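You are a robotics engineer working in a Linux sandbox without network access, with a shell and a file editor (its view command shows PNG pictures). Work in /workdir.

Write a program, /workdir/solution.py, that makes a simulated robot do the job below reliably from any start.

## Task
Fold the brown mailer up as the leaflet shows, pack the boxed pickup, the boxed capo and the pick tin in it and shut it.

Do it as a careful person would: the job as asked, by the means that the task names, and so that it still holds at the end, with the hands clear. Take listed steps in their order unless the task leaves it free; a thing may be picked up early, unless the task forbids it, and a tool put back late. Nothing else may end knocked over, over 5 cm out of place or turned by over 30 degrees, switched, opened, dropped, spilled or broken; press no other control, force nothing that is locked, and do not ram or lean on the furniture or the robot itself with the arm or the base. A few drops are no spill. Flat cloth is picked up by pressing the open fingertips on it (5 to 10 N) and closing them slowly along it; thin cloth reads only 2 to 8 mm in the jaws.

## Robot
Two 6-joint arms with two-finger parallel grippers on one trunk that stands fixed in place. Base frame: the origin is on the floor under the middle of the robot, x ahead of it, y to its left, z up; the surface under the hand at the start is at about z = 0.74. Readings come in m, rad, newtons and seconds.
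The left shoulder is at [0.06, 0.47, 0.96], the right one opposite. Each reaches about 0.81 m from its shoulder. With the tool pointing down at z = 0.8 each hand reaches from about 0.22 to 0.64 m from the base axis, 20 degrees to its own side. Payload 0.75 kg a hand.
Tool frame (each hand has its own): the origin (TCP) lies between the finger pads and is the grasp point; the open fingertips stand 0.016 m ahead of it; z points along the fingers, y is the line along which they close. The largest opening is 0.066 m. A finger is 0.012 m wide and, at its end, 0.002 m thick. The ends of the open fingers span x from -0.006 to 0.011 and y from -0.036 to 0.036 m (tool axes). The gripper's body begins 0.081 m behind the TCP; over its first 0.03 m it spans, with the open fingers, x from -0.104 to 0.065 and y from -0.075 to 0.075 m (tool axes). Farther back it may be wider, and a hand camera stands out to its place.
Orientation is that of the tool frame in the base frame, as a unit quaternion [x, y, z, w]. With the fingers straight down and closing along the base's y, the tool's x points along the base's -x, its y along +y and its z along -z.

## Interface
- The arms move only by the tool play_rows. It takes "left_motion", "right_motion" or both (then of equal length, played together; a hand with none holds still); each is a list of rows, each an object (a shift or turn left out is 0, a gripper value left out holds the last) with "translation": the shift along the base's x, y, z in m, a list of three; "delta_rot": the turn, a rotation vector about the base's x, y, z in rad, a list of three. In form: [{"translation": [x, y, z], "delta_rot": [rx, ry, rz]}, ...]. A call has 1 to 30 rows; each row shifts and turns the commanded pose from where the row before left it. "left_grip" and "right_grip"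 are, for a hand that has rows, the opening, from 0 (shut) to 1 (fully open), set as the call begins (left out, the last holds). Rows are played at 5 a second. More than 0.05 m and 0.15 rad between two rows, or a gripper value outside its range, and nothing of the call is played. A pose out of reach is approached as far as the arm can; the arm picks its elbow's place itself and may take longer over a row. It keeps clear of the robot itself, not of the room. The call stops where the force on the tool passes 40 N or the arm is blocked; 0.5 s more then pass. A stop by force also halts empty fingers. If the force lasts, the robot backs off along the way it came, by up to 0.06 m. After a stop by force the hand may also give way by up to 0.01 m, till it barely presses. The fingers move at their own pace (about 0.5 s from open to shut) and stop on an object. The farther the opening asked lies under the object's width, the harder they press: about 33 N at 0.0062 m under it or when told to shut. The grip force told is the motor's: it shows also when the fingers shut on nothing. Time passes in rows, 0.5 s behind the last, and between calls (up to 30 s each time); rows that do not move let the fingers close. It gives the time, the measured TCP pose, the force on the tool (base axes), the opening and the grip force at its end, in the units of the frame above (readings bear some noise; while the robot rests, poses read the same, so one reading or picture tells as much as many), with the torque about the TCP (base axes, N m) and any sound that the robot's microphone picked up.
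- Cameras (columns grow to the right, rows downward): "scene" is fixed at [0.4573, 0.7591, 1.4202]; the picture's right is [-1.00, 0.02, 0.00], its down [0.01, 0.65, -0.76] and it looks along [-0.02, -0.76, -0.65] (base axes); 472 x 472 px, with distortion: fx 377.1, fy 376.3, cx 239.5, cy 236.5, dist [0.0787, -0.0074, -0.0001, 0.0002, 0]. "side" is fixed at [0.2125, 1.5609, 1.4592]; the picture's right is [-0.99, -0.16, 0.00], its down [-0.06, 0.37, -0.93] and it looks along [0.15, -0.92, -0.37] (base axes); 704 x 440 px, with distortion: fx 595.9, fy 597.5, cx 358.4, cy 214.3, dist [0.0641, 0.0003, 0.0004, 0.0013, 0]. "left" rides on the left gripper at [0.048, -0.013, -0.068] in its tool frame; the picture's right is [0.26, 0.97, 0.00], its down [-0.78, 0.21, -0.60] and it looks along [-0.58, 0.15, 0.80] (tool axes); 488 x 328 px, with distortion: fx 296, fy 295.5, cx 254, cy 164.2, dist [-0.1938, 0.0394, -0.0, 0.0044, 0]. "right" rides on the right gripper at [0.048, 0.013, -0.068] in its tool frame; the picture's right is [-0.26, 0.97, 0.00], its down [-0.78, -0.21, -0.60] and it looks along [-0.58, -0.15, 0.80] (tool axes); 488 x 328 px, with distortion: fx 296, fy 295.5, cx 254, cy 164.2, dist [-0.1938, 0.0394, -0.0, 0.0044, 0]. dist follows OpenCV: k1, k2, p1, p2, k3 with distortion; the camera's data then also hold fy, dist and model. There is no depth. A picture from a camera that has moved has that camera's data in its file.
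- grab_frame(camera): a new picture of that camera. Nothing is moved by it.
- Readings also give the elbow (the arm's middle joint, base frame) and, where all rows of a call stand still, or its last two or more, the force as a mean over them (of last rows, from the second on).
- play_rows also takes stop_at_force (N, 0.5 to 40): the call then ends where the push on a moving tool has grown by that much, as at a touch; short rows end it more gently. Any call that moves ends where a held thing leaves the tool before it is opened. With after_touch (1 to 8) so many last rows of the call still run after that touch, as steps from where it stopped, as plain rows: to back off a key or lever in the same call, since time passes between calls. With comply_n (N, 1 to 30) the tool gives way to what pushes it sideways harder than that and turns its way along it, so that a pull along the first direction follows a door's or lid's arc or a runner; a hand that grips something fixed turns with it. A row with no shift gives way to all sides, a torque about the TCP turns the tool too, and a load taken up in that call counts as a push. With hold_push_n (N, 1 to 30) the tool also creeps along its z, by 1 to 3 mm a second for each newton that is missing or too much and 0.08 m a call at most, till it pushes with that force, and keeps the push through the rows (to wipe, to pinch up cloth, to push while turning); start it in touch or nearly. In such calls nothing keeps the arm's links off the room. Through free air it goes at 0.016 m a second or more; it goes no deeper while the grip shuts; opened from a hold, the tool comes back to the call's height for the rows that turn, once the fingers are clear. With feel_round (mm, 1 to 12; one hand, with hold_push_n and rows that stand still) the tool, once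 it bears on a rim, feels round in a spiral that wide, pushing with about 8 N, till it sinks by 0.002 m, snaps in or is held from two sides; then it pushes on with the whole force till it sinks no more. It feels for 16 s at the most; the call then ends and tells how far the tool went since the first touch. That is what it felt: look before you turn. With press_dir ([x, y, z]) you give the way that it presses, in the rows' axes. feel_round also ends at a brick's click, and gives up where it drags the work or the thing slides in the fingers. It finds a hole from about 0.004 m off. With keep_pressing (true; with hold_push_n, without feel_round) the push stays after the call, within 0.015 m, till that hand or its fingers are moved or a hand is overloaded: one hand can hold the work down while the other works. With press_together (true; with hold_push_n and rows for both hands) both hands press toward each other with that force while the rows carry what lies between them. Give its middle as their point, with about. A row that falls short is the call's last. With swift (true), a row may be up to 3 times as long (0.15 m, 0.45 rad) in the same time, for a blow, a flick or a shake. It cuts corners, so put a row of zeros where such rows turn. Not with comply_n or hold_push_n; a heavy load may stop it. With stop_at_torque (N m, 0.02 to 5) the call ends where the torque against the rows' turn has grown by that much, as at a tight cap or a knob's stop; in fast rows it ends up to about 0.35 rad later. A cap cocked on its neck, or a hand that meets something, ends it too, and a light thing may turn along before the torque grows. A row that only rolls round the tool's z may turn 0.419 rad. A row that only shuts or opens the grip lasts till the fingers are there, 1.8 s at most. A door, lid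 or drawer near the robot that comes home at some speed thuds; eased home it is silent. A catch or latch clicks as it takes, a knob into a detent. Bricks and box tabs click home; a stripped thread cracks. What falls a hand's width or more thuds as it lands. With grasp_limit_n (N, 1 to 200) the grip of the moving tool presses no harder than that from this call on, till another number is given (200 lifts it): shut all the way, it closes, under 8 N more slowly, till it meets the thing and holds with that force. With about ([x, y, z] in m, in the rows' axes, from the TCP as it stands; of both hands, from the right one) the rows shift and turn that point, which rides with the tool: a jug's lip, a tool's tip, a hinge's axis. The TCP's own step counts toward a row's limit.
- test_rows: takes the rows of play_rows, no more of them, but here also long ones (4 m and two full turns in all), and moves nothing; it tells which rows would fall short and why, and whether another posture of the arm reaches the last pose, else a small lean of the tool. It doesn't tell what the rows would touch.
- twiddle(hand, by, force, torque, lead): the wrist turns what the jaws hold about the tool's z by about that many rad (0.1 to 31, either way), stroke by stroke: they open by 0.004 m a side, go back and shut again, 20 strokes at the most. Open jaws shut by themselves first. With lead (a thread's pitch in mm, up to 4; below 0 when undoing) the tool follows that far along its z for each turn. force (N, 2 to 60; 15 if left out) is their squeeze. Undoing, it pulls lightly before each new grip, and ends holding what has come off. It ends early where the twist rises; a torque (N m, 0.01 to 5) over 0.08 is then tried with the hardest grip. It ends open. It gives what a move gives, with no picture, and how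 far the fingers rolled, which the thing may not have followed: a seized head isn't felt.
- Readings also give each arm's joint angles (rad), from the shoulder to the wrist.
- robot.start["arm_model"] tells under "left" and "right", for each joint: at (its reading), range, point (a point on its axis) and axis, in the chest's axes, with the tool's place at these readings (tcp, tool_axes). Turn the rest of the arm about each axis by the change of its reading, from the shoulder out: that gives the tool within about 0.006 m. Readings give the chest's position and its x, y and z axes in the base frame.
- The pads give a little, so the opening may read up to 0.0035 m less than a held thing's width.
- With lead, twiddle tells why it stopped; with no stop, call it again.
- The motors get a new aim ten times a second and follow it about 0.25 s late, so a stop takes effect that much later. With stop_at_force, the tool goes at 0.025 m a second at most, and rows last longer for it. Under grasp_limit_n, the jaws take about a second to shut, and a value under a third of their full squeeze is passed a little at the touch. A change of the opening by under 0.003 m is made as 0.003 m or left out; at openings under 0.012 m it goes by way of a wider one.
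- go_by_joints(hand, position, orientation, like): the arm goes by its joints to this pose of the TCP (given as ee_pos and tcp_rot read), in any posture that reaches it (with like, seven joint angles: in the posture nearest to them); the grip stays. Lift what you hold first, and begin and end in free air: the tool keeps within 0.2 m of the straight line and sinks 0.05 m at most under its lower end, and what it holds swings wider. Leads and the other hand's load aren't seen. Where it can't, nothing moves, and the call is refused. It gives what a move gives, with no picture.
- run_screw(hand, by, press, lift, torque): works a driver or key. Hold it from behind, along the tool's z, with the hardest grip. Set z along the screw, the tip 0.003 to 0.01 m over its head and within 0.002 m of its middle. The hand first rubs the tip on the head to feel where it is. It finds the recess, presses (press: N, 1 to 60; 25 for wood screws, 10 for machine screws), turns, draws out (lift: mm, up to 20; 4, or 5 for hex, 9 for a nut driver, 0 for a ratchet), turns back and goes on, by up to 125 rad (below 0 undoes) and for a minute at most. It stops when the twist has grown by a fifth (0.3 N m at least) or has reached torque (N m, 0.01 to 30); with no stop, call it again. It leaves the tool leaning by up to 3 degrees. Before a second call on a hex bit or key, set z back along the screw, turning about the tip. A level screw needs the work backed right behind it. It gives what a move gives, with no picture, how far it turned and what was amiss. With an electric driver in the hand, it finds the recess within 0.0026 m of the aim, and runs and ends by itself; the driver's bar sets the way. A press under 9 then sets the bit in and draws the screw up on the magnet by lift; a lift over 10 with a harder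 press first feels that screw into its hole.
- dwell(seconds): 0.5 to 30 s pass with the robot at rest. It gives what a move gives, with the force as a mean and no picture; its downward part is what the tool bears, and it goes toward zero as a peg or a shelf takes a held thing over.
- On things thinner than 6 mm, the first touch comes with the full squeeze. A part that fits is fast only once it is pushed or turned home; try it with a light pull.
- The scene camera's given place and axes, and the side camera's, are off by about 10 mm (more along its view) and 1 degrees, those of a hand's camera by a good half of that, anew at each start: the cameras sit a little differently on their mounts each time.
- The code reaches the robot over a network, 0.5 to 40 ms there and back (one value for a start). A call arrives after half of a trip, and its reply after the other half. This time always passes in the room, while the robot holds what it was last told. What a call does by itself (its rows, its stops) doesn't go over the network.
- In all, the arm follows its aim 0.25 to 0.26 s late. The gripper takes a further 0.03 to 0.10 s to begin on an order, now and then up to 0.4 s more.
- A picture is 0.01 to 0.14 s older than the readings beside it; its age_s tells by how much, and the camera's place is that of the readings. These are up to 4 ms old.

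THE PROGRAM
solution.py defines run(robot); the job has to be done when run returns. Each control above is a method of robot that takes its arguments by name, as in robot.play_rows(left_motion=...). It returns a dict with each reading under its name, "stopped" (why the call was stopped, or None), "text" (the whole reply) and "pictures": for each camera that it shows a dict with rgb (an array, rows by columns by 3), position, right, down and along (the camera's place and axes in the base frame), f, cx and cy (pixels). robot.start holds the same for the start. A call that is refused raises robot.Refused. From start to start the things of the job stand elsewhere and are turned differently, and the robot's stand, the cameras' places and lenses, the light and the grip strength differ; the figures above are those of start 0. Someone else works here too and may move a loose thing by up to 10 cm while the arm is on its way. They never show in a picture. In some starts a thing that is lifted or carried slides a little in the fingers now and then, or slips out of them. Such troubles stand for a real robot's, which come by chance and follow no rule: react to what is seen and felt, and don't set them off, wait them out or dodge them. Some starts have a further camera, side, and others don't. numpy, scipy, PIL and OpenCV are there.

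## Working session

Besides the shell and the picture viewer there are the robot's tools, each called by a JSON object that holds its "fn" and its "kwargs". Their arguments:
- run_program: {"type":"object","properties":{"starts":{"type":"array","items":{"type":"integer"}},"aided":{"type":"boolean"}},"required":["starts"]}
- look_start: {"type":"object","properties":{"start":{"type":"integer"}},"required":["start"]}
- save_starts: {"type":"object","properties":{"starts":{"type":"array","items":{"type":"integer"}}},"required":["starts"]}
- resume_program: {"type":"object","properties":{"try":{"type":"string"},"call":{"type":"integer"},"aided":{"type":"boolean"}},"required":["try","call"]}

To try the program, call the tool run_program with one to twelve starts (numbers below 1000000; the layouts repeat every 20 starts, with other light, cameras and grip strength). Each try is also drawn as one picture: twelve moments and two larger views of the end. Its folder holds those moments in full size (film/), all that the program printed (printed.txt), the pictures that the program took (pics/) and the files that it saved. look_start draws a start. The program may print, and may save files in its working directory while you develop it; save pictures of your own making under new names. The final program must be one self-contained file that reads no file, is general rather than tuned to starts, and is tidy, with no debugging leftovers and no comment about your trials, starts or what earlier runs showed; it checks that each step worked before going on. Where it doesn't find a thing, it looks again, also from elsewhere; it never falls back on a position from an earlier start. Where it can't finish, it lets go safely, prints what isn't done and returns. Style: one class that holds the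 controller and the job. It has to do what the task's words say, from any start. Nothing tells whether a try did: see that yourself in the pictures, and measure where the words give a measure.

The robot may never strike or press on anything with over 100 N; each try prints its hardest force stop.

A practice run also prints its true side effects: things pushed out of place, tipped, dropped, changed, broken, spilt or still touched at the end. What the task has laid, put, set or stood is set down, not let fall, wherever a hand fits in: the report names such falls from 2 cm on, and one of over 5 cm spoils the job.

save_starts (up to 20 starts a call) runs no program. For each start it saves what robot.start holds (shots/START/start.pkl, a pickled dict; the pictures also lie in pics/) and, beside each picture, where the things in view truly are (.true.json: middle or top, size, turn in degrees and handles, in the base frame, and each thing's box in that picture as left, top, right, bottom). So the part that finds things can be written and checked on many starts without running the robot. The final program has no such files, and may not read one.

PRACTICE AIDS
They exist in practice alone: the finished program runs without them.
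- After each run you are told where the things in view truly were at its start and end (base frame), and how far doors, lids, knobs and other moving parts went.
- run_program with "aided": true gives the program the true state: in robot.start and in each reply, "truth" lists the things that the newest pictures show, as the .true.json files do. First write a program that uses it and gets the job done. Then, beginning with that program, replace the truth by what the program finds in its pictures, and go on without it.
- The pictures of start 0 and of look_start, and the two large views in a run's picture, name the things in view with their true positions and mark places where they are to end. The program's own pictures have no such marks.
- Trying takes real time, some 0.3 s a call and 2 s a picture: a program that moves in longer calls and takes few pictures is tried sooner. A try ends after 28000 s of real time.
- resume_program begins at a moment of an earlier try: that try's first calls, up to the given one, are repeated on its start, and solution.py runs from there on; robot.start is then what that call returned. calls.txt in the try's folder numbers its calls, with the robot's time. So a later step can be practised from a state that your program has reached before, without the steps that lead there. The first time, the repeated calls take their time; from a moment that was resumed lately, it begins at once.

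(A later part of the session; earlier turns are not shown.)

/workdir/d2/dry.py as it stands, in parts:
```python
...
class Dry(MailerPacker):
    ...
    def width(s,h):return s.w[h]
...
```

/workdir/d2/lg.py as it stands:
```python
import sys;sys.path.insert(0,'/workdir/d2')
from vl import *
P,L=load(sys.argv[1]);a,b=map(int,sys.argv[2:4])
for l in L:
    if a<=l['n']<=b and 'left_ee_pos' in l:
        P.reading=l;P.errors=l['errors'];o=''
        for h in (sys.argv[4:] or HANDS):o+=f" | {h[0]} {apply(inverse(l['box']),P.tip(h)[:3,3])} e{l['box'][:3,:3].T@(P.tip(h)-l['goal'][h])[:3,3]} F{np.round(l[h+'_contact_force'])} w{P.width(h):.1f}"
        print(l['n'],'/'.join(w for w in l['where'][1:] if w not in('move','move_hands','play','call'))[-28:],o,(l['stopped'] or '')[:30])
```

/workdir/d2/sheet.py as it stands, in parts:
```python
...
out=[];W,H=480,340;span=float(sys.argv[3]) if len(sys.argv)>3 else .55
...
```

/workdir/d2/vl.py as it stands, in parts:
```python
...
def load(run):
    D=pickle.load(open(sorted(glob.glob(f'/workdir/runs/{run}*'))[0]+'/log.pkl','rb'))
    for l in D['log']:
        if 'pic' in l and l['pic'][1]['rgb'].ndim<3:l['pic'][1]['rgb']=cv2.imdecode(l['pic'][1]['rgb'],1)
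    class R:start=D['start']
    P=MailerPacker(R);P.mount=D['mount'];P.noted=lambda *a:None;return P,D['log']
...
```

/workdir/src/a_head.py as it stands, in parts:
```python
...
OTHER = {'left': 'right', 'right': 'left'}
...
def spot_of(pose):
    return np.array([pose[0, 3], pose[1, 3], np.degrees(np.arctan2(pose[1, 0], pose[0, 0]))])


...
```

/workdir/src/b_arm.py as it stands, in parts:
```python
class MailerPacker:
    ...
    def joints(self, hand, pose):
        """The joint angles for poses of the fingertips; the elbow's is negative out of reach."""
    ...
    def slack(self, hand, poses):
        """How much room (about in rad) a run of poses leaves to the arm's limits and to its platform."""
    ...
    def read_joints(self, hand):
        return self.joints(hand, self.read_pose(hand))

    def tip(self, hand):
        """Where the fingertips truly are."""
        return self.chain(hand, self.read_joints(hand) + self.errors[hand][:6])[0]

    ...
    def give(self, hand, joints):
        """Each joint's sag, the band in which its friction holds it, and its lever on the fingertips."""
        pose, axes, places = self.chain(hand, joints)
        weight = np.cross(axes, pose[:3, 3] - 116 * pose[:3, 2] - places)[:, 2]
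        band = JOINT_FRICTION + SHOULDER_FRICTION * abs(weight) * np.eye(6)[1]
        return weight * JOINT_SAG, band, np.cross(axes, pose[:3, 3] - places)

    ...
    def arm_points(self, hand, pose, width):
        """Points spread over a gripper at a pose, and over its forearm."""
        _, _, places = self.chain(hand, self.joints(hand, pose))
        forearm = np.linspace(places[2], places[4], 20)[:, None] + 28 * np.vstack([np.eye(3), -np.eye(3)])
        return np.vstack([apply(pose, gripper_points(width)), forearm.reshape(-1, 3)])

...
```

View /workdir/tmp/b.png

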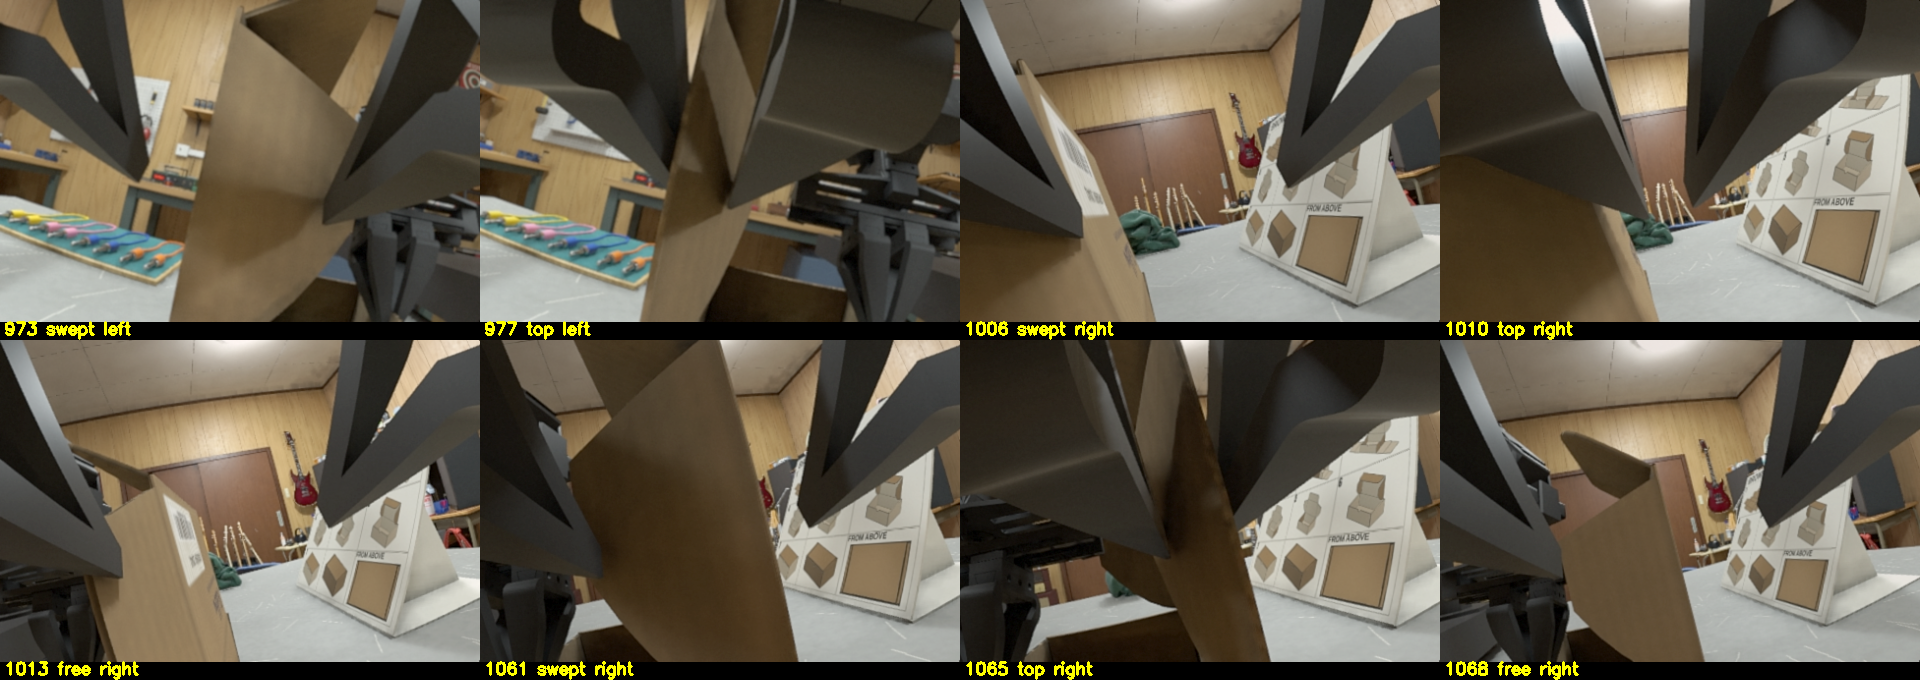

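```bash
cd /workdir; grep -n "^ *100[45] \|^ *1060 \|^ *972 " runs/069_start303/calls.txt | cut -c1-400; cat > tmp/j1.py <<'E'
import sys;sys.path.insert(0,'/workdir/d2')
from vl import *
P,L=load(sys.argv[1]);h=sys.argv[3]
for l in L:
    if l['n'] in map(int,sys.argv[2].split(',')) and 'left_ee_pos' in l:
        P.reading=l;P.errors=l['errors'];P.box=l['box'];P.folds=l['folds']
        q=P.read_joints(h);qs=P.joints(h,l['sent'][h]);sag,band,lev=P.give(h,q)
        o=OTHER[h]
        d=cKDTree(P.arm_points(o,P.tip(o),P.width(o))).query(P.arm_points(h,l['goal'][h],66))[0].min()
        print(l['n'],'t',round(l['clock'],1),'q',(q*57.3).round(),'dq mrad',((qs-q-sag)*1000).round(),'F',l[h+'_contact_force'],'T',l[h+'_wrist_torque'],'gap',round(d),'B,L',round(l['folds']['back']),round(l['folds']['lid']), 'slack',P.slack(h,l['goal'][h][None]).round(2))
E
python tmp/j1.py 069_start303 1004,1005,1007,1009,1011,1059,1060,1064 right; python tmp/j1.py 069_start303 971,972,976 left; for s in 304 305 309 310 313 318 319; do sed -n '/CHECK 14/,/CHECK 16/p' runs/069_start$s/out.txt | grep "swept" | cut -c1-80 | tr '\n' '|'; echo; done
```

```text
972:972 1540.0 s play_rows
1004:1004 1608.5 s play_rows
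1005:1005 1614.3 s play_rows
1060:1060 1724.5 s play_rows
1004 t 1608.5 q [  31.  -32.   61.   75.   54. -102.] dq mrad [-0. 17. 10. 12. -4. -9.] F [1.5, 0.4, 3.1] T [-0.03, 0.05, 0.22] gap 130 B,L 87 2 slack 0.41
1005 t 1614.3 q [  37.  -34.   66.   81.   45. -103.] dq mrad [ 62.  19. -10.  -7.  -7.  12.] F [-6.5, -14.3, 4.1] T [0.18, 0.25, 0.34] gap 43 B,L 87 2 slack 0.45
1007 t 1615.5 q [  38.  -33.   64.   81.   44. -102.] dq mrad [ 47.  19. -11. -12.  -4.   6.] F [-7.2, -13.2, 4.1] T [0.28, 0.27, 0.32] gap 40 B,L 87 2 slack 0.43
1009 t 1617.2 q [  40.  -32.   62.   79.   44. -100.] dq mrad [ 32.  22. -11.   4.  -3.   6.] F [-9.0, -11.6, 3.1] T [0.17, 0.17, 0.23] gap 36 B,L 87 2 slack 0.42
1011 t 1625.7 q [  40.  -32.   62.   79.   44. -100.] dq mrad [31. 19. -6.  3. -3.  6.] F [-4.1, -8.1, 3.5] T [0.11, 0.13, 0.17] gap 36 B,L 87 2 slack 0.42
1059 t 1718.7 q [  32.  -41.   79.   86.   46. -113.] dq mrad [-1. 22.  2.  9.  1. -5.] F [1.1, 0.4, 2.6] T [0.03, 0.06, 0.24] gap 125 B,L 90 3 slack 0.56
1060 t 1724.5 q [  43.  -40.   79.   95.   38. -114.] dq mrad [  5.  18. -13.  -9.  -7.  12.] F [-7.6, -9.3, 3.0] T [0.18, 0.17, 0.16] gap 40 B,L 90 3 slack 0.49
1064 t 1727.8 q [  43.  -39.   75.   93.   36. -111.] dq mrad [ 12.  19. -11.  -4.  -4.   8.] F [-8.5, -10.1, 3.2] T [0.09, 0.09, 0.03] gap 32 B,L 90 3 slack 0.47
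971 t 1534.2 q [ -3. -42.  82. -69.  70. 128.] dq mrad [  1. -12.   6.  -7.  -6.   2.] F [13.9, -0.4, -6.0] T [-0.06, 0.13, -0.33] gap 172 B,L 87 3 slack 0.59
972 t 1540.0 q [-12. -50.  98. -78.  61. 133.] dq mrad [ -8.  17. -13.  -8.  -4.  -3.] F [-9.3, 3.7, 3.0] T [-0.11, 0.14, -0.39] gap 89 B,L 87 3 slack 0.72
976 t 1543.4 q [-14. -50.  97. -79.  60. 132.] dq mrad [-10.  15.  -9.  -5.  -3.   4.] F [-7.1, 4.6, 3.0] T [0.01, 0.04, -0.26] gap 78 B,L 87 3 slack 0.72
999 swept: box[ 2. -0.  0.] LW=118 w66.0 e[-3.  0.  1.]|1030 swept: box[-2.  1.  1.] RW=26 L=9 w65.1 e[20. 29.  0.]|1083 swept: box[-1.  0.  1.] RW=118 L=-1 w66.0 e[-0.  1. -2.]|
955 swept: box[1. 0. 0.] L=-1 LW=116 w65.8 e[-3. -0. -2.]|993 swept: box[-0.  0.  0.] RW=122 w66.0 e[ 1.  0. -3.]|
993 swept: box[ 1. -1. -1.] LW=118 w65.8 e[-3. -1.  1.]|1033 swept: box[-1. -1. -1.] tilt1 L=10 RW=25 w65.0 e[23. 32. -2.]|1094 swept: box[ 0. -1. -0.] L=-1 RW=122 w66.0 e[-1. -1. -3.]|
1053 swept: box[ 1. -7. -0.] LW=120 L=-1 w66.0 e[-2.  2. -2.]|1090 swept: box[-1.  1. -0.] L=10 RW=24 w65.1 e[21. 30.  1.]|1147 swept: box[ 1.  1. -0.] L=-1 RW=122 w66.0 e[-0. -2.  0.]|
954 swept: box[ 0.  2. -0.] LW=117 L=-1 w66.0 e[-3. -1. -1.]|984 swept: box[-2.  0.  0.] L=10 RW=26 w65.3 e[22. 27.  1.]|1032 swept: box[ 0.  1. -0.] L=-1 RW=119 w65.6 e[1. 1. 0.]|
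972 swept: box[ 1. -0. -1.] LW=118 w66.0 e[-3.  0.  0.]|1008 swept: box[-1. -2.  0.] L=10 RW=25 w65.5 e[21. 29. -1.]|1059 swept: box[-0. -5.  2.] L=-1 RW=117 w66.0 e[-0. -0. -2.]|
1003 swept: box[-0. -4. -1.] LW=121 w65.8 e[-4.  1. -2.]|1034 swept: box[-2. -1.  1.] L=9 RW=25 w65.6 e[21. 27. -1.]|1081 swept: box[-0. -3.  2.] L=-1 RW=116 w66.0 e[-0. -0. -3.]|
```

```bash
cd /workdir; for s in 303 305 313 318 304 309 310 319; do echo "== $s"; grep "no fit.*in box" runs/069_start$s/out.txt | tail -4 | cut -c1-90 | awk '{$1="";$2="";$3="";print}' | tr '\n' '|'; echo; sed -n '/CHECK 16/,/free/p' runs/069_start$s/out.txt | grep -E "CHECK|55,112|68,112| 70:| 80:| 91:|pressed|free" | cut -c1-150| sed 's/RI=.*RW=/RW=/; s/LBE.*LW/LW/'; done
```

```text
== 303
   boxed pickup in box [ 8.2 -0. -91. ] 0.754 0|   boxed capo in box [ 58.2 2.1 -91. ] 0.752 0|   pick tin in box [-52.6 4.4 -89. ] 0.751 0|
CHECK 16 1075 t=1750 [381. 121. -97.] RW=98 LW=93 LI=98 LT=82
1097 55,112,46: box[ 3.  1. -0.] L=54 w46.7 e[ 3. -0.  5.]
1099 68,112,46: box[ 3.  1. -0.] L=70 T=104 w46.7 e[ 3. -2.  2.]
1101 70: box[ 2. -1.  1.]  w65.8 e[2. 3. 3.]
1103 80: box[ 2. -1.  1.] L=79 T=99 w65.8 e[2. 2. 3.]
1105 91: box[ 2. -1.  1.] L=91 T=89 w65.8 e[1. 2. 3.]
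1107 pressed: box[ 2. -1.  1.]  w66.1 e[1. 1. 2.]
1112 free: box[ 1. -2.  1.]  w65.5 e[-1. -0.  1.]
== 305
   boxed pickup in box [ 2.1 -4.6 91. ] 0.754 0|   boxed capo in box [55.5 -1.5 89. ] 0.752 0|   pick tin in box [-53.8 1.9 90. ] 0.751 0|
CHECK 16 1015 t=1661 [381. 129. -91.] B=90 RBE=90 RW=99 LO=90 LT=81 LFE=90 LI=99 LW=97 T=58
1038 55,112,46: box[ 0.  1. -0.] L=52 w46.4 e[2. 1. 3.]
1040 68,112,46: box[ 0.  1. -0.] L=68 T=110 w46.4 e[ 2. -2. -0.]
1042 70: box[-1. -2.  1.] L=66 T=104 w66.0 e[2. 4. 2.]
1044 80: box[-2. -2.  1.] L=77 T=100 w66.0 e[2. 3. 1.]
1046 91: box[-2. -2.  1.] L=90 T=90 w66.0 e[2. 3. 1.]
1048 pressed: box[-2. -3.  1.] L=91 T=88 w66.0 e[-0.  1. -1.]
1053 free: box[-3. -4.  1.]  w66.0 e[ 0. -0. -1.]
== 313
   boxed pickup in box [ 4.5 -2.1 -90. ] 0.754 0|   boxed capo in box [ 55.9 0.7 -90. ] 0.752 0|   pick tin in box [-53. -0.1 -89. ] 0.751 0|
CHECK 16 1046 t=1712 [387. 115. -97.] F=89 B=90 LO=90 LFE=90 RW=97 T=54
1068 55,112,46: box[1. 1. 1.] L=52 w44.7 e[2. 1. 5.]
1070 68,112,46: box[1. 3. 1.] L=67 T=110 w44.9 e[ 3. -0.  2.]
1072 70: box[-1.  0.  1.] T=104 w66.0 e[1. 3. 3.]
1074 80: box[-1.  0.  1.] L=78 T=99 w66.0 e[1. 2. 2.]
1076 91: box[-1.  0.  1.] L=89 T=90 w66.0 e[1. 2. 2.]
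1078 pressed: box[-1.  0.  1.] L=91 T=88 w66.0 e[-0.  0. -1.]
1083 free: box[-2. -1.  1.]  w65.8 e[ 0.  1. -0.]
== 318
   boxed capo in box [ -53.9 -219.8 94. ] 0.758 0|   boxed capo in box [ -53.9 -219.8 94. ] 0.758 0|   boxed capo in box [ 56.1 0.7 -90. ] 0.752 0|   pick tin in box [-54.1 -5.4 -95. ] 0.751 0|
CHECK 16 1078 t=1749 [388. 121. -97.] B=90 LW=96 RFE=90 RT=83 LI=97 RW=98 T=57
1101 55,112,46: box[3. 1. 0.] L=50 w46.6 e[1. 1. 4.]
1103 68,112,46: box[2. 2. 0.] L=66 T=112 w46.6 e[2. 0. 0.]
1105 70: box[2. 0. 0.] L=64 T=104 w66.0 e[2. 5. 4.]
1107 80: box[2. 0. 0.] L=76 T=100 w66.0 e[1. 3. 2.]
1109 91: box[2. 0. 0.] L=88 T=91 w66.0 e[2. 3. 2.]
1111 pressed: box[1. 0. 0.] L=91 T=88 w66.0 e[-1.  1. -1.]
1116 free: box[ 1. -1.  0.]  w66.0 e[ 1.  1. -0.]
== 304
   boxed pickup in box [ 0.5 2.2 -90. ] 0.754 0|   boxed capo in box [53.6 -1.9 91. ] 0.752 0|   pick tin in box [-51.9 2.4 90. ] 0.751 0|
CHECK 16 1103 t=1830 [381. 117. -97.] RW=98 LFE=90 LO=90 LT=81 LW=96 LI=98 T=57
1130 55,112,46: box[4. 1. 0.] L=52 w46.9 e[3. 1. 5.]
1132 68,112,46: box[5. 2. 0.] L=67 T=109 w47.5 e[ 4. -0.  3.]
1134 70: box[ 2. -1.  1.] L=66 T=104 w66.0 e[2. 4. 6.]
1136 80: box[ 2. -1.  1.] L=78 T=99 w66.0 e[2. 2. 4.]
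1138 91: box[ 2. -1.  1.] B=87 L=85 T=93 w65.4 e[ 2.  8. 14.]
1140 pressed: box[ 2. -1.  1.]  w66.0 e[ 2.  9. 14.]
1145 free: box[ 2. -1.  1.] B=90 L=82 T=96 w66.0 e[0. 1. 2.]
== 309
   boxed pickup in box [ -0.5 -2.2 -90. ] 0.754 0|   boxed capo in box [ 56.1 1.7 -90. ] 0.752 0|   pick tin in box [-53.8 5.1 -92. ] 0.751 0|
CHECK 16 1112 t=1803 [ 375.  121. -100.] B=91 RO=90 RBE=90 RT=83 F=90 RW=100 RI=96 LW=98 RFE=90
1135 55,112,46: box[ 2. -3.  0.] L=54 T=114 w45.2 e[1. 0. 4.]
1137 68,112,46: box[ 3. -1.  0.] L=70 T=111 w45.2 e[2. 0. 1.]
1139 70: box[-0. -5.  1.] L=67 T=103 w66.0 e[-0.  4.  4.]
1141 80: box[-0. -5.  1.] L=79 T=99 w66.0 e[0. 3. 3.]
1143 91: box[-0. -5.  1.] B=86 L=86 T=92 w65.5 e[ 1. 10. 15.]
1145 pressed: box[-0. -5.  1.]  w66.0 e[-0. 11. 15.]
1150 free: box[-0. -5.  1.] B=90 L=82 T=96 w66.0 e[-2.  1.  2.]
== 310
   boxed pickup in box [ -3.7 -1.8 -90. ] 0.754 0|   boxed capo in box [ 69.8 -160. 31. ] 0.758 0|   boxed capo in box [ 54.7 2.4 -89. ] 0.752 0|   pick tin in box [-54.1 -1.2 -89. ] 0.751 0|
CHECK 16 1175 t=1887 [387. 116. -99.] RO=90 F=90 B=90 RFE=90 RBE=90 RT=84 RW=100 T=52
1197 55,112,46: box[ 2.  1. -0.] L=54 w45.8 e[1. 1. 4.]
1199 68,112,46: box[ 2.  2. -0.] L=69 T=109 w45.6 e[ 2. -1.  2.]
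1201 70: box[ 0. -1. -0.] T=103 w65.8 e[-1.  3.  3.]
1203 80: box[ 0. -1. -0.] L=80 T=98 w65.8 e[-1.  2.  2.]
1205 91: box[ 0. -1. -0.] B=87 L=85 T=93 w65.3 e[-0.  9. 15.]
1207 pressed: box[ 0. -1. -0.]  w65.7 e[-1.  9. 15.]
1212 free: box[ 0. -0. -0.] B=89 L=82 T=96 w65.5 e[-0.  3.  0.]
== 319
   boxed pickup in box [ 2.6 -2.5 89. ] 0.754 0|   boxed capo in box [ 56.9 0.9 -91. ] 0.752 0|   pick tin in box [-48.3 -3.3 90. ] 0.751 0|
CHECK 16 1118 t=1832 [389. 116. -96.] RO=90 B=90 RBE=90 RT=88 F=89 RFE=90 RW=98 LW=96 LO=90 LT=81 LI=98 T=53 LFE=90
1141 55,112,46: box[-4.  1.  1.] L=52 T=114 w46.6 e[1. 2. 3.]
1143 68,112,46: box[-4.  2.  1.] L=68 T=111 w46.9 e[ 1.  0. -1.]
1145 70: box[-6. -0.  1.] T=104 w66.0 e[1. 6. 2.]
1147 80: box[-6. -0.  1.] L=79 T=99 w66.0 e[1. 5. 0.]
1149 91: box[-6. -0.  1.] B=87 L=85 T=93 w65.3 e[ 2. 11. 13.]
1151 pressed: box[-6. -0.  1.]  w66.0 e[ 1. 11. 13.]
1156 free: box[-6. -0.  1.] B=90 L=82 T=96 w65.8 e[ 0.  2. -2.]
```

```bash
cd /workdir; cat > tmp/g1.py <<'E'
import sys,pickle,glob,numpy as np
np.set_printoptions(precision=1,suppress=True,linewidth=200)
for s in sys.argv[1:]:
    L=pickle.load(open(glob.glob(f'runs/{s}')[0]+'/log.pkl','rb'))['log'];last={};out=[]
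    for l in L:
        T={t['name']:t for t in l.get('truth') or []}
        if 'brown mailer' not in T: continue
        m=T['brown mailer'];a=np.radians(m['yaw']);R=np.array([[np.cos(a),np.sin(a)],[-np.sin(a),np.cos(a)]])
        for n in ('boxed pickup',):
            if n in T and T[n]['centre'][2]<.757:
                p=R@(np.subtract(T[n]['centre'],m['centre'])[:2])*1000
                if np.abs(p).max()<60 and (n not in last or np.abs(p-last[n]).max()>1.0): last[n]=p;out.append(f"{l['n']}:{p}{(T[n]['yaw']-m['yaw'])%180:.0f}")
    print(s,' '.join(out[-7:]), T.get('boxed pickup',{}).get('size'))
E
python tmp/g1.py 069_start30[35] 069_start31[38] 069_start30[49] 069_start31[09]; python d2/sheet.py 069_start304 1132,1136,1138,1145 .35; python - <<'E'
import pickle
L=pickle.load(open('/workdir/runs/069_start304/log.pkl','rb'))['log']
for l in L:
    for t in l.get('truth') or []:
        if t['name'] in('boxed pickup','brown mailer') and l['n'] in (940,939,938): print(l['n'],{k:v for k,v in t.items() if k!='box'})
E
```

```text
069_start30[35] 818:[9.  1.2]90 820:[ 8.2 -0. ]89 867:[0.7 1.2]87 912:[6.6 2.7]88 1014:[6.4 4.1]88 1096:[5.6 2.9]88 1100:[6.5 3.9]88 None
069_start31[38] 934:[ 4. -1.]88 937:[ 4. -2.]88 953:[ 3. -2.]89 959:[ 4. -2.]88 974:[ 3. -1.]88 981:[ 3. -2.]88 989:[ 4. -2.]89 None
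069_start30[49] 977:[ 9. -9.]90 992:[10.2 -8.8]91 1034:[ 9. -9.]90 1038:[10.2 -9.8]91 1041:[ 9.8 -8.3]91 1084:[ 8.8 -9.6]90 1093:[ 9.6 -8.5]90 [0.1, 0.045, 0.022]
069_start31[09] 1020:[10.3 -7.6]96 1045:[11.2 -6.6]96 1091:[10.3 -7.6]97 1096:[11.2 -6.1]97 1103:[11.3 -7.3]96 1133:[10.1 -6.5]96 1198:[11.3 -7.3]96 None
938 {'name': 'brown mailer', 'centre': [0.356, 0.085, 0.741], 'size': [0.206, 0.123, 0.003], 'yaw': -13.0, 'tilt': 0, 'foot_top_z': [0.74, 0.743]}
938 {'name': 'boxed pickup', 'centre': [0.358, 0.088, 0.754], 'size': [0.1, 0.045, 0.022], 'yaw': -103.0, 'tilt': 0, 'foot_top_z': [0.743, 0.765]}
939 {'name': 'brown mailer', 'centre': [0.356, 0.085, 0.741], 'size': [0.206, 0.123, 0.003], 'yaw': -13.0, 'tilt': 0, 'foot_top_z': [0.74, 0.743]}
939 {'name': 'boxed pickup', 'centre': [0.358, 0.088, 0.754], 'size': [0.1, 0.045, 0.022], 'yaw': -103.0, 'tilt': 0, 'foot_top_z': [0.743, 0.765]}
940 {'name': 'brown mailer', 'centre': [0.356, 0.085, 0.741], 'size': [0.206, 0.123, 0.003], 'yaw': -13.0, 'tilt': 0, 'foot_top_z': [0.74, 0.743]}
940 {'name': 'boxed pickup', 'centre': [0.358, 0.088, 0.754], 'size': [0.1, 0.045, 0.022], 'yaw': -103.0, 'tilt': 0, 'foot_top_z': [0.743, 0.765]}
```

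View /workdir/tmp/a.png

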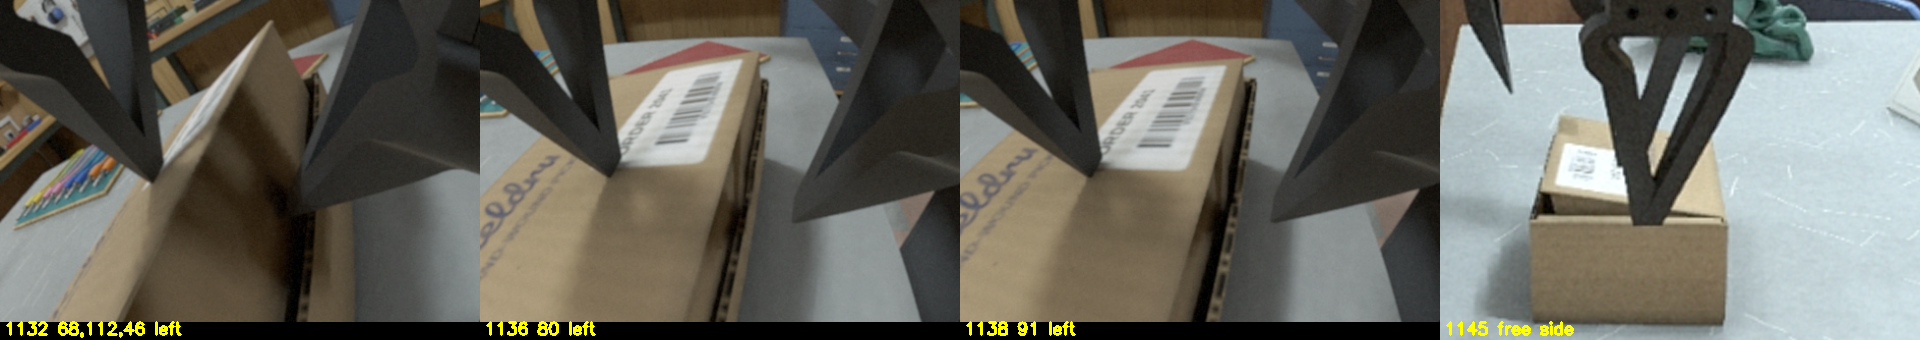

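```bash
cd /workdir; cat > tmp/g1.py <<'E'
import sys,pickle,glob,numpy as np
np.set_printoptions(precision=0,suppress=True,linewidth=200)
for s in sys.argv[1:]:
  L=pickle.load(open(glob.glob(f'runs/{s}')[0]+'/log.pkl','rb'))['log'];print(s)
  for n in ('boxed pickup','boxed capo','pick tin'):
    last=None;out=[]
    for l in L:
        T={t['name']:t for t in l.get('truth') or []}
        if 'brown mailer' not in T: continue
        m=T['brown mailer'];a=np.radians(m['yaw']);R=np.array([[np.cos(a),np.sin(a)],[-np.sin(a),np.cos(a)]])
        if n in T and T[n]['centre'][2]<.757:
                p=R@(np.subtract(T[n]['centre'],m['centre'])[:2])*1000
                if np.abs(p).max()<90 and (last is None or np.abs(p-last).max()>2.5): last=p;out.append(f"{l['n']}{[w for w in l['where'] if w not in('move','move_hands','play','call','peek','snap','wait','travel','view')][-1]}:{p}{(T[n]['yaw']-m['yaw'])%180:.0f}")
    print('  ',' '.join(out[-7:]))
E
python tmp/g1.py 069_start303 069_start305 069_start313 069_start318 069_start304 069_start309 069_start310 069_start319; python d2/lg.py 069_start304 944 960 right | cut -c1-150
```

```text
069_start303
   817set_down:[8. 2.]90 867set_down:[1. 1.]87 912set_down:[7. 3.]88
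   867set_down:[58.  2.]90
   912set_down:[-53.   4.]91
069_start305
   791touch_down:[ 1. -4.]91 846set_down:[-4. -3.]92 892set_down:[ 7. -2.]93
   842touch_down:[55. -2.]90
   892set_down:[-54.   2.]90
069_start313
   789touch_down:[ 4. -1.]90 844set_down:[-3. -2.]88 890set_down:[ 3. -0.]88
   841touch_down:[57.  2.]89 1069shut:[57. -1.]89
   890set_down:[-53.  -0.]91 909slide:[-52.  -3.]91
069_start318
   810touch_down:[1. 3.]89 867set_down:[-7.  6.]84
   863touch_down:[55.  1.]90
   911set_down:[-54.  -5.]85
069_start304
   834touch_down:[1. 2.]90 885set_down:[-5.  2.]86 932set_down:[-2.  3.]88 933set_down:[1. 3.]90 953slide:[ 7. -9.]91
   881set_down:[53.  0.]91 953slide:[54. -6.]94
   933set_down:[-52.   2.]90 953slide:[-45. -30.]90
069_start309
   831touch_down:[-0. -3.]89 887set_down:[-4. -1.]89 933set_down:[ 3. -1.]89 953slide:[ 10. -10.]91
   882touch_down:[54.  0.]90 1084pinch:[55. -2.]91
   933set_down:[-54.   5.]88 953slide:[-46. -31.]90 967steady:[-46. -28.]90
069_start310
   875touch_down:[-4. -1.]90 976touch_down:[-1. -1.]92 979set_down:[ 8. -0.]95 998slide:[11. -7.]97
   929touch_down:[55.  2.]90
   976touch_down:[-55.   1.]91 998slide:[-43. -30.]90 1133pinch:[-43. -27.]90
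069_start319
   835touch_down:[ 2. -2.]89 891set_down:[-4.  0.]86 935set_down:[16. -7.]101
   886touch_down:[57. -1.]89 890set_down:[56.  2.]89 935set_down:[61.  2.]94
   936touch_down:[-47.  -3.]90 959slide:[-45. -19.]94
944 lap/look/look/view/snap/wait  | r [ 78.3 -19.2 181.8] e[2.  1.5 4.4] F[-0. -0. -7.] w66.0 
946 _wall/hold_wall/pinch/travel  | r [100.1 -21.8 109.5] e[ 0.4 -0.4 -0.5] F[-11. -12.   2.] w66.0 
947 _wall/hold_wall/pinch/travel  | r [ 99.7 -22.4  88.4] e[ 0.  -1.1 -1.3] F[-1.  1.  4.] w43.9 
948 ring_by_wall/hold_wall/pinch  | r [100.4   7.8  42.9] e[ 0.7 -0.8 -0.6] F[-13. -17.   4.] w43.9 
949 ring_by_wall/hold_wall/pinch  | r [100.4   8.3  42.9] e[ 0.7 -0.3 -0.6] F[-6. -8.  4.] w8.6 
951 ng_by_wall/bring/park/travel  | r [100.4   8.6  42.9] e[ 0.7 -0.  -0.6] F[-6. -8.  4.] w8.6 
952 ng_by_wall/bring/park/travel  | r [100.4   8.7  42.9] e[ 0.7  0.1 -0.6] F[-7. -7.  4.] w8.6 
953 ng_by_wall/bring/carry/slide  | r [98.2  7.8 42.8] e[-1.5 -0.8 -0.7] F[ -7. -17.   2.] w8.8 
954 /bring/look/look/view/travel  | r [97.7  7.7 42.8] e[-2.  -0.9 -0.7] F[-4. -7.  2.] w8.8 
955 /bring/look/look/view/travel  | r [97.7  7.7 42.8] e[-2.  -0.9 -0.7] F[-3. -8.  3.] w8.8 
956 /bring/look/look/view/travel  | r [97.7  7.7 42.8] e[-2.  -0.9 -0.7] F[-4. -6.  2.] w8.8 
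957 ing/look/look/view/snap/wait  | r [97.8  7.3 42.8] e[-1.9 -1.3 -0.7] F[-3. -7.  3.] w8.8 
959 tuck_flap/let_go  | r [100.2   4.9  42.4] e[-1.3 -1.5 -1.1] F[ -6. -14.   2.] w29.8 
960 tuck_flap/let_go  | r [ 99.8 -26.   94. ] e[-0.3  0.1  0.1] F[ 6. 17. -4.] w29.8 
```

```bash
cd /workdir; cat > tmp/g2.py <<'E'
import sys;sys.path.insert(0,'/workdir/d2')
from vl import *
for s in sys.argv[1:]:
    P,L=load(s)
    for i,l in enumerate(L):
        if 'tuck_flap' in l['where'] and 'slide' in l['where']:
            p=[e for e in L[:i] if 'clock' in e and 'left_ee_pos' in e][-1];m=[[t for t in e['truth'] if t['name']=='brown mailer'][0] for e in (p,l)]
            print(s[-3:],l['n'],'dt',round(l['clock']-p['clock'],1),'grip',p['right_gripper_force'],l['right_gripper_force'],'w',p['right_gripper_width'],l['right_gripper_width'],'q',(np.array(p['right_joint angles'])*57.3).round(),(np.array(l['right_joint angles'])*57.3).round(),[(t['centre'],t['yaw'],t['tilt']) for t in m][1],spot_of(l['box']).round())
E
python tmp/g2.py 069_start303 069_start305 069_start313 069_start318 069_start304 069_start309 069_start310 069_start319
```

```text
303 931 dt 6.0 grip 32.8 33.4 w 0.0084 0.0084 q [ 48.  58.   0.  54.  22.  46. -39.] [ 66.  53.   0.  62. -38.  61.  91.] ([0.387, 0.12, 0.742], -92.0, 0) [388. 128. -92.]
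305 911 dt 6.0 grip 32.5 33.2 w 0.0084 0.0084 q [ 49.  57.   0.  53.  24.  43. -41.] [ 66.  53.   0.  62. -35.  59.  86.] ([0.382, 0.129, 0.742], -92.0, 0) [388. 128. -92.]
313 909 dt 6.1 grip 27.6 27.9 w 0.0086 0.0086 q [ 48.  56.   0.  56.  25.  40. -43.] [ 67.  52.   0.  63. -36.  56.  87.] ([0.391, 0.129, 0.742], -89.0, 0) [388. 128. -92.]
318 930 dt 6.0 grip 32.6 33.2 w 0.0083 0.0083 q [ 48.  58.   0.  52.  23.  46. -43.] [ 66.  54.   0.  62. -36.  60.  86.] ([0.386, 0.129, 0.742], -91.0, 0) [388. 128. -92.]
304 953 dt 5.9 grip 21.8 21.8 w 0.0086 0.0088 q [ 50.  59.   0.  52.  20.  44. -40.] [ 67.  54.   0.  61. -39.  59.  88.] ([0.387, 0.126, 0.741], -89.0, 0) [388. 128. -92.]
309 953 dt 5.9 grip 25.8 26.1 w 0.0085 0.0085 q [ 50.  58.   0.  52.  21.  42. -38.] [ 67.  53.   0.  63. -37.  57.  87.] ([0.376, 0.13, 0.741], -90.0, 0) [388. 128. -92.]
310 998 dt 6.1 grip 33.3 33.6 w 0.0085 0.0085 q [ 51.  60.   0.  48.  19.  44. -38.] [ 68.  53.   0.  62. -39.  58.  87.] ([0.369, 0.131, 0.742], -90.0, 0) [388. 128. -92.]
310 1005 dt 0.7 grip 33.2 33.2 w 0.0085 0.0085 q [ 68.  53.   0.  62. -39.  58.  87.] [ 68.  54.   0.  60. -39.  59.  88.] ([0.381, 0.129, 0.742], -92.0, 0) [388. 128. -92.]
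319 959 dt 5.9 grip 32.7 33.2 w 0.0086 0.0086 q [ 50.  59.   0.  51.  22.  44. -40.] [ 67.  53.   0.  61. -39.  58.  89.] ([0.388, 0.128, 0.741], -90.0, 0) [388. 128. -92.]
```

```bash
cd /workdir; ls runs/069_start310/film runs/069_start304/film | tr '\n' ' '; python d2/sheet.py 069_start310 | tr ')' '\n' | grep "sc'" | tail -4; sed -n '/CHECK 13/,/CHECK 15/p' runs/069_start310/out.txt | cut -c1-150;  sed -n '/CHECK 13/,/CHECK 14/p' runs/069_start309/out.txt | cut -c1-150; python - <<'E'
import cv2,glob,numpy as np
ims=[cv2.imread(sorted(glob.glob(f'/workdir/runs/069_start{s}/film/10*'))[0]) for s in (304,309,310,303)]
print(ims[0].shape)
cv2.imwrite('/workdir/tmp/b.png',np.hstack([cv2.resize(i,(480,int(480*i.shape[0]/i.shape[1]))) for i in ims]))
E
```

```text
runs/069_start304/film: 00_0s.png 01_55s.png 02_133s.png 03_213s.png 04_342s.png 05_528s.png 06_816s.png 07_1016s.png 08_1257s.png 09_1553s.png 10_1968s.png 11_2036s.png  runs/069_start310/film: 00_0s.png 01_60s.png 02_137s.png 03_230s.png 04_361s.png 05_542s.png 06_831s.png 07_1030s.png 08_1267s.png 09_1561s.png 10_1994s.png 11_2087s.png , ('1217 trouble', 'sc'
, ('1264 trouble', 'sc'
, ('1324 trouble', 'sc'
, ('1337 end', 'sc'
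CHECK 13 986 t=1520 [358.  92. -12.] RO=90 F=89 B=89 RFE=90 RBE=90 RT=83 RI=96 LO=90 LFE=90 LBE=90 LT=81 LI=99
990 look r1 159:0.84 e[ 0.5 -0.5  0.9] d1.3 LFE=82(90)~5 LT=90(81)~5 RBE=99(90)~5 RT=90(83)~5
995 pinch: box[-2.  0.  0.]  w8.5 e[-2.  3. -1.]
1002 look l1 150:0.95 e[-1.   0.1 -0.1] d1.3 LT=90(81)~5 RBE=99(90)~5
1009 look l1 174:0.98 e[-1.  1. -0.] d1.6 LT=90(81)~5 RBE=99(90)~5
1018 pinch: box[1. 2. 0.]  w1.8 e[ 1. -1. -1.]
1023 look l1 211:0.91 e[-1.   1.4 -0.3] d1.4 LT=90(81)~5 RBE=99(90)~5 RO=97(90)~1
1029 pinch: box[1. 1. 0.]  w1.8 e[ 1.  2. -1.]
1031 top: box[1. 1. 0.] L=2 T=112 w1.8 e[1. 1. 3.]
1036 free: box[1. 1. 0.] T=58 w24.8 e[ 1.  1. -1.]
1040 look l1 154:0.99 e[1.4 1.  0.1] d2.5 T=56(58)~1 LT=89(81)~5 RBE=99(90)~5 RO=97(90)~5
1044 look l2 242:0.99 e[5.4 1.1 0.2] d2.4 T=54(58)~1 LT=89(81)~5 RBE=99(90)~5 RO=97(90)~5
1048 look l3 182:0.90 e[6.9 1.2 0.2] d1.8 T=53(58)~1 LT=88(81)~5 RBE=99(90)~5
CHECK 14 1049 t=1636 [399. 129. -92.] RO=90 F=90 B=90 RFE=90 RBE=90 RT=84 RI=95 LO=90 LFE=90 LBE=90 LT=81 LI=99 T=58
1053 swept: box[ 1. -7. -0.] LW=120 L=-1 w66.0 e[-2.  2. -2.]
1057 top: box[ 2. -7. -0.] LW=166 w12.0 e[-3.  4. -2.]
1060 free: box[ 2. -7. -0.] LW=98 w66.0 e[-2.  1. -1.]
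1065 look l1 101:1.00 e[ 4.5  1.9 -0.1] d4.6 LW=102(98)~1 LT=88(81)~5 RBE=99(90)~5
1070 look l2 168:0.91 e[21.6  1.1 -0.1] d1.3 L=5(-1)~4 T=49(58)~2 LFE=82(90)~2 LW=100(98)~1 LT=87(81)~5 RBE=99(90)~5 RW=6(-1)~2
WRONG 1070 False {} {} [22.  1. -0.]
CHECK 15 1073 t=1687 [392. 127. -93.] RO=90 F=90 B=90 RFE=90 RBE=90 RT=84 RI=95 LO=90 LFE=90 LBE=90 LT=81 LI=99 LW=98 T=58
CHECK 13 941 t=1478 [357.  92. -13.] B=90 RO=90 RBE=90 RT=82 F=89 RI=98 LBE=90 LO=90 LFE=90 LI=98 LT=81 RFE=90
945 look r1 181:0.90 e[ 0.8 -0.8  0.4] d1.3 LFE=83(90)~1 LT=90(81)~5 RBE=96(90)~5 RT=90(82)~5
950 pinch: box[-2.  0. -0.]  w8.5 e[ 0. -0. -2.]
957 look l1 151:0.82 e[ 7.2  0.9 -0.7] d1.4 LT=90(81)~5 RBE=96(90)~5 RT=90(83)~5
966 pinch: box[-0. -1.  1.]  w2.2 e[-1. -2. -1.]
971 look l1 139:0.95 e[ 0.5  0.7 -0.2] d1.4 LT=90(81)~5 RBE=96(90)~5 RT=90(83)~5
976 pinch: box[ 1. -0.  0.] L=-4 w2.0 e[ 1. -0.  0.]
978 top: box[ 2. -0.  0.] L=-1 T=109 w2.0 e[ 1. -3.  2.]
983 free: box[ 2. -0.  0.] T=57 w25.0 e[ 0. -2. -1.]
988 look l1 190:1.00 e[ 0.5  0.9 -0.2] d1.9 T=56(57)~1 LT=90(81)~5 RBE=96(90)~5 RT=90(83)~5
CHECK 14 989 t=1565 [385. 134. -90.] B=89 RO=90 RBE=90 RT=83 F=90 RI=97 LBE=90 LO=90 LFE=90 LI=98 LT=81 T=57 RFE=90
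(400, 640, 3)
```

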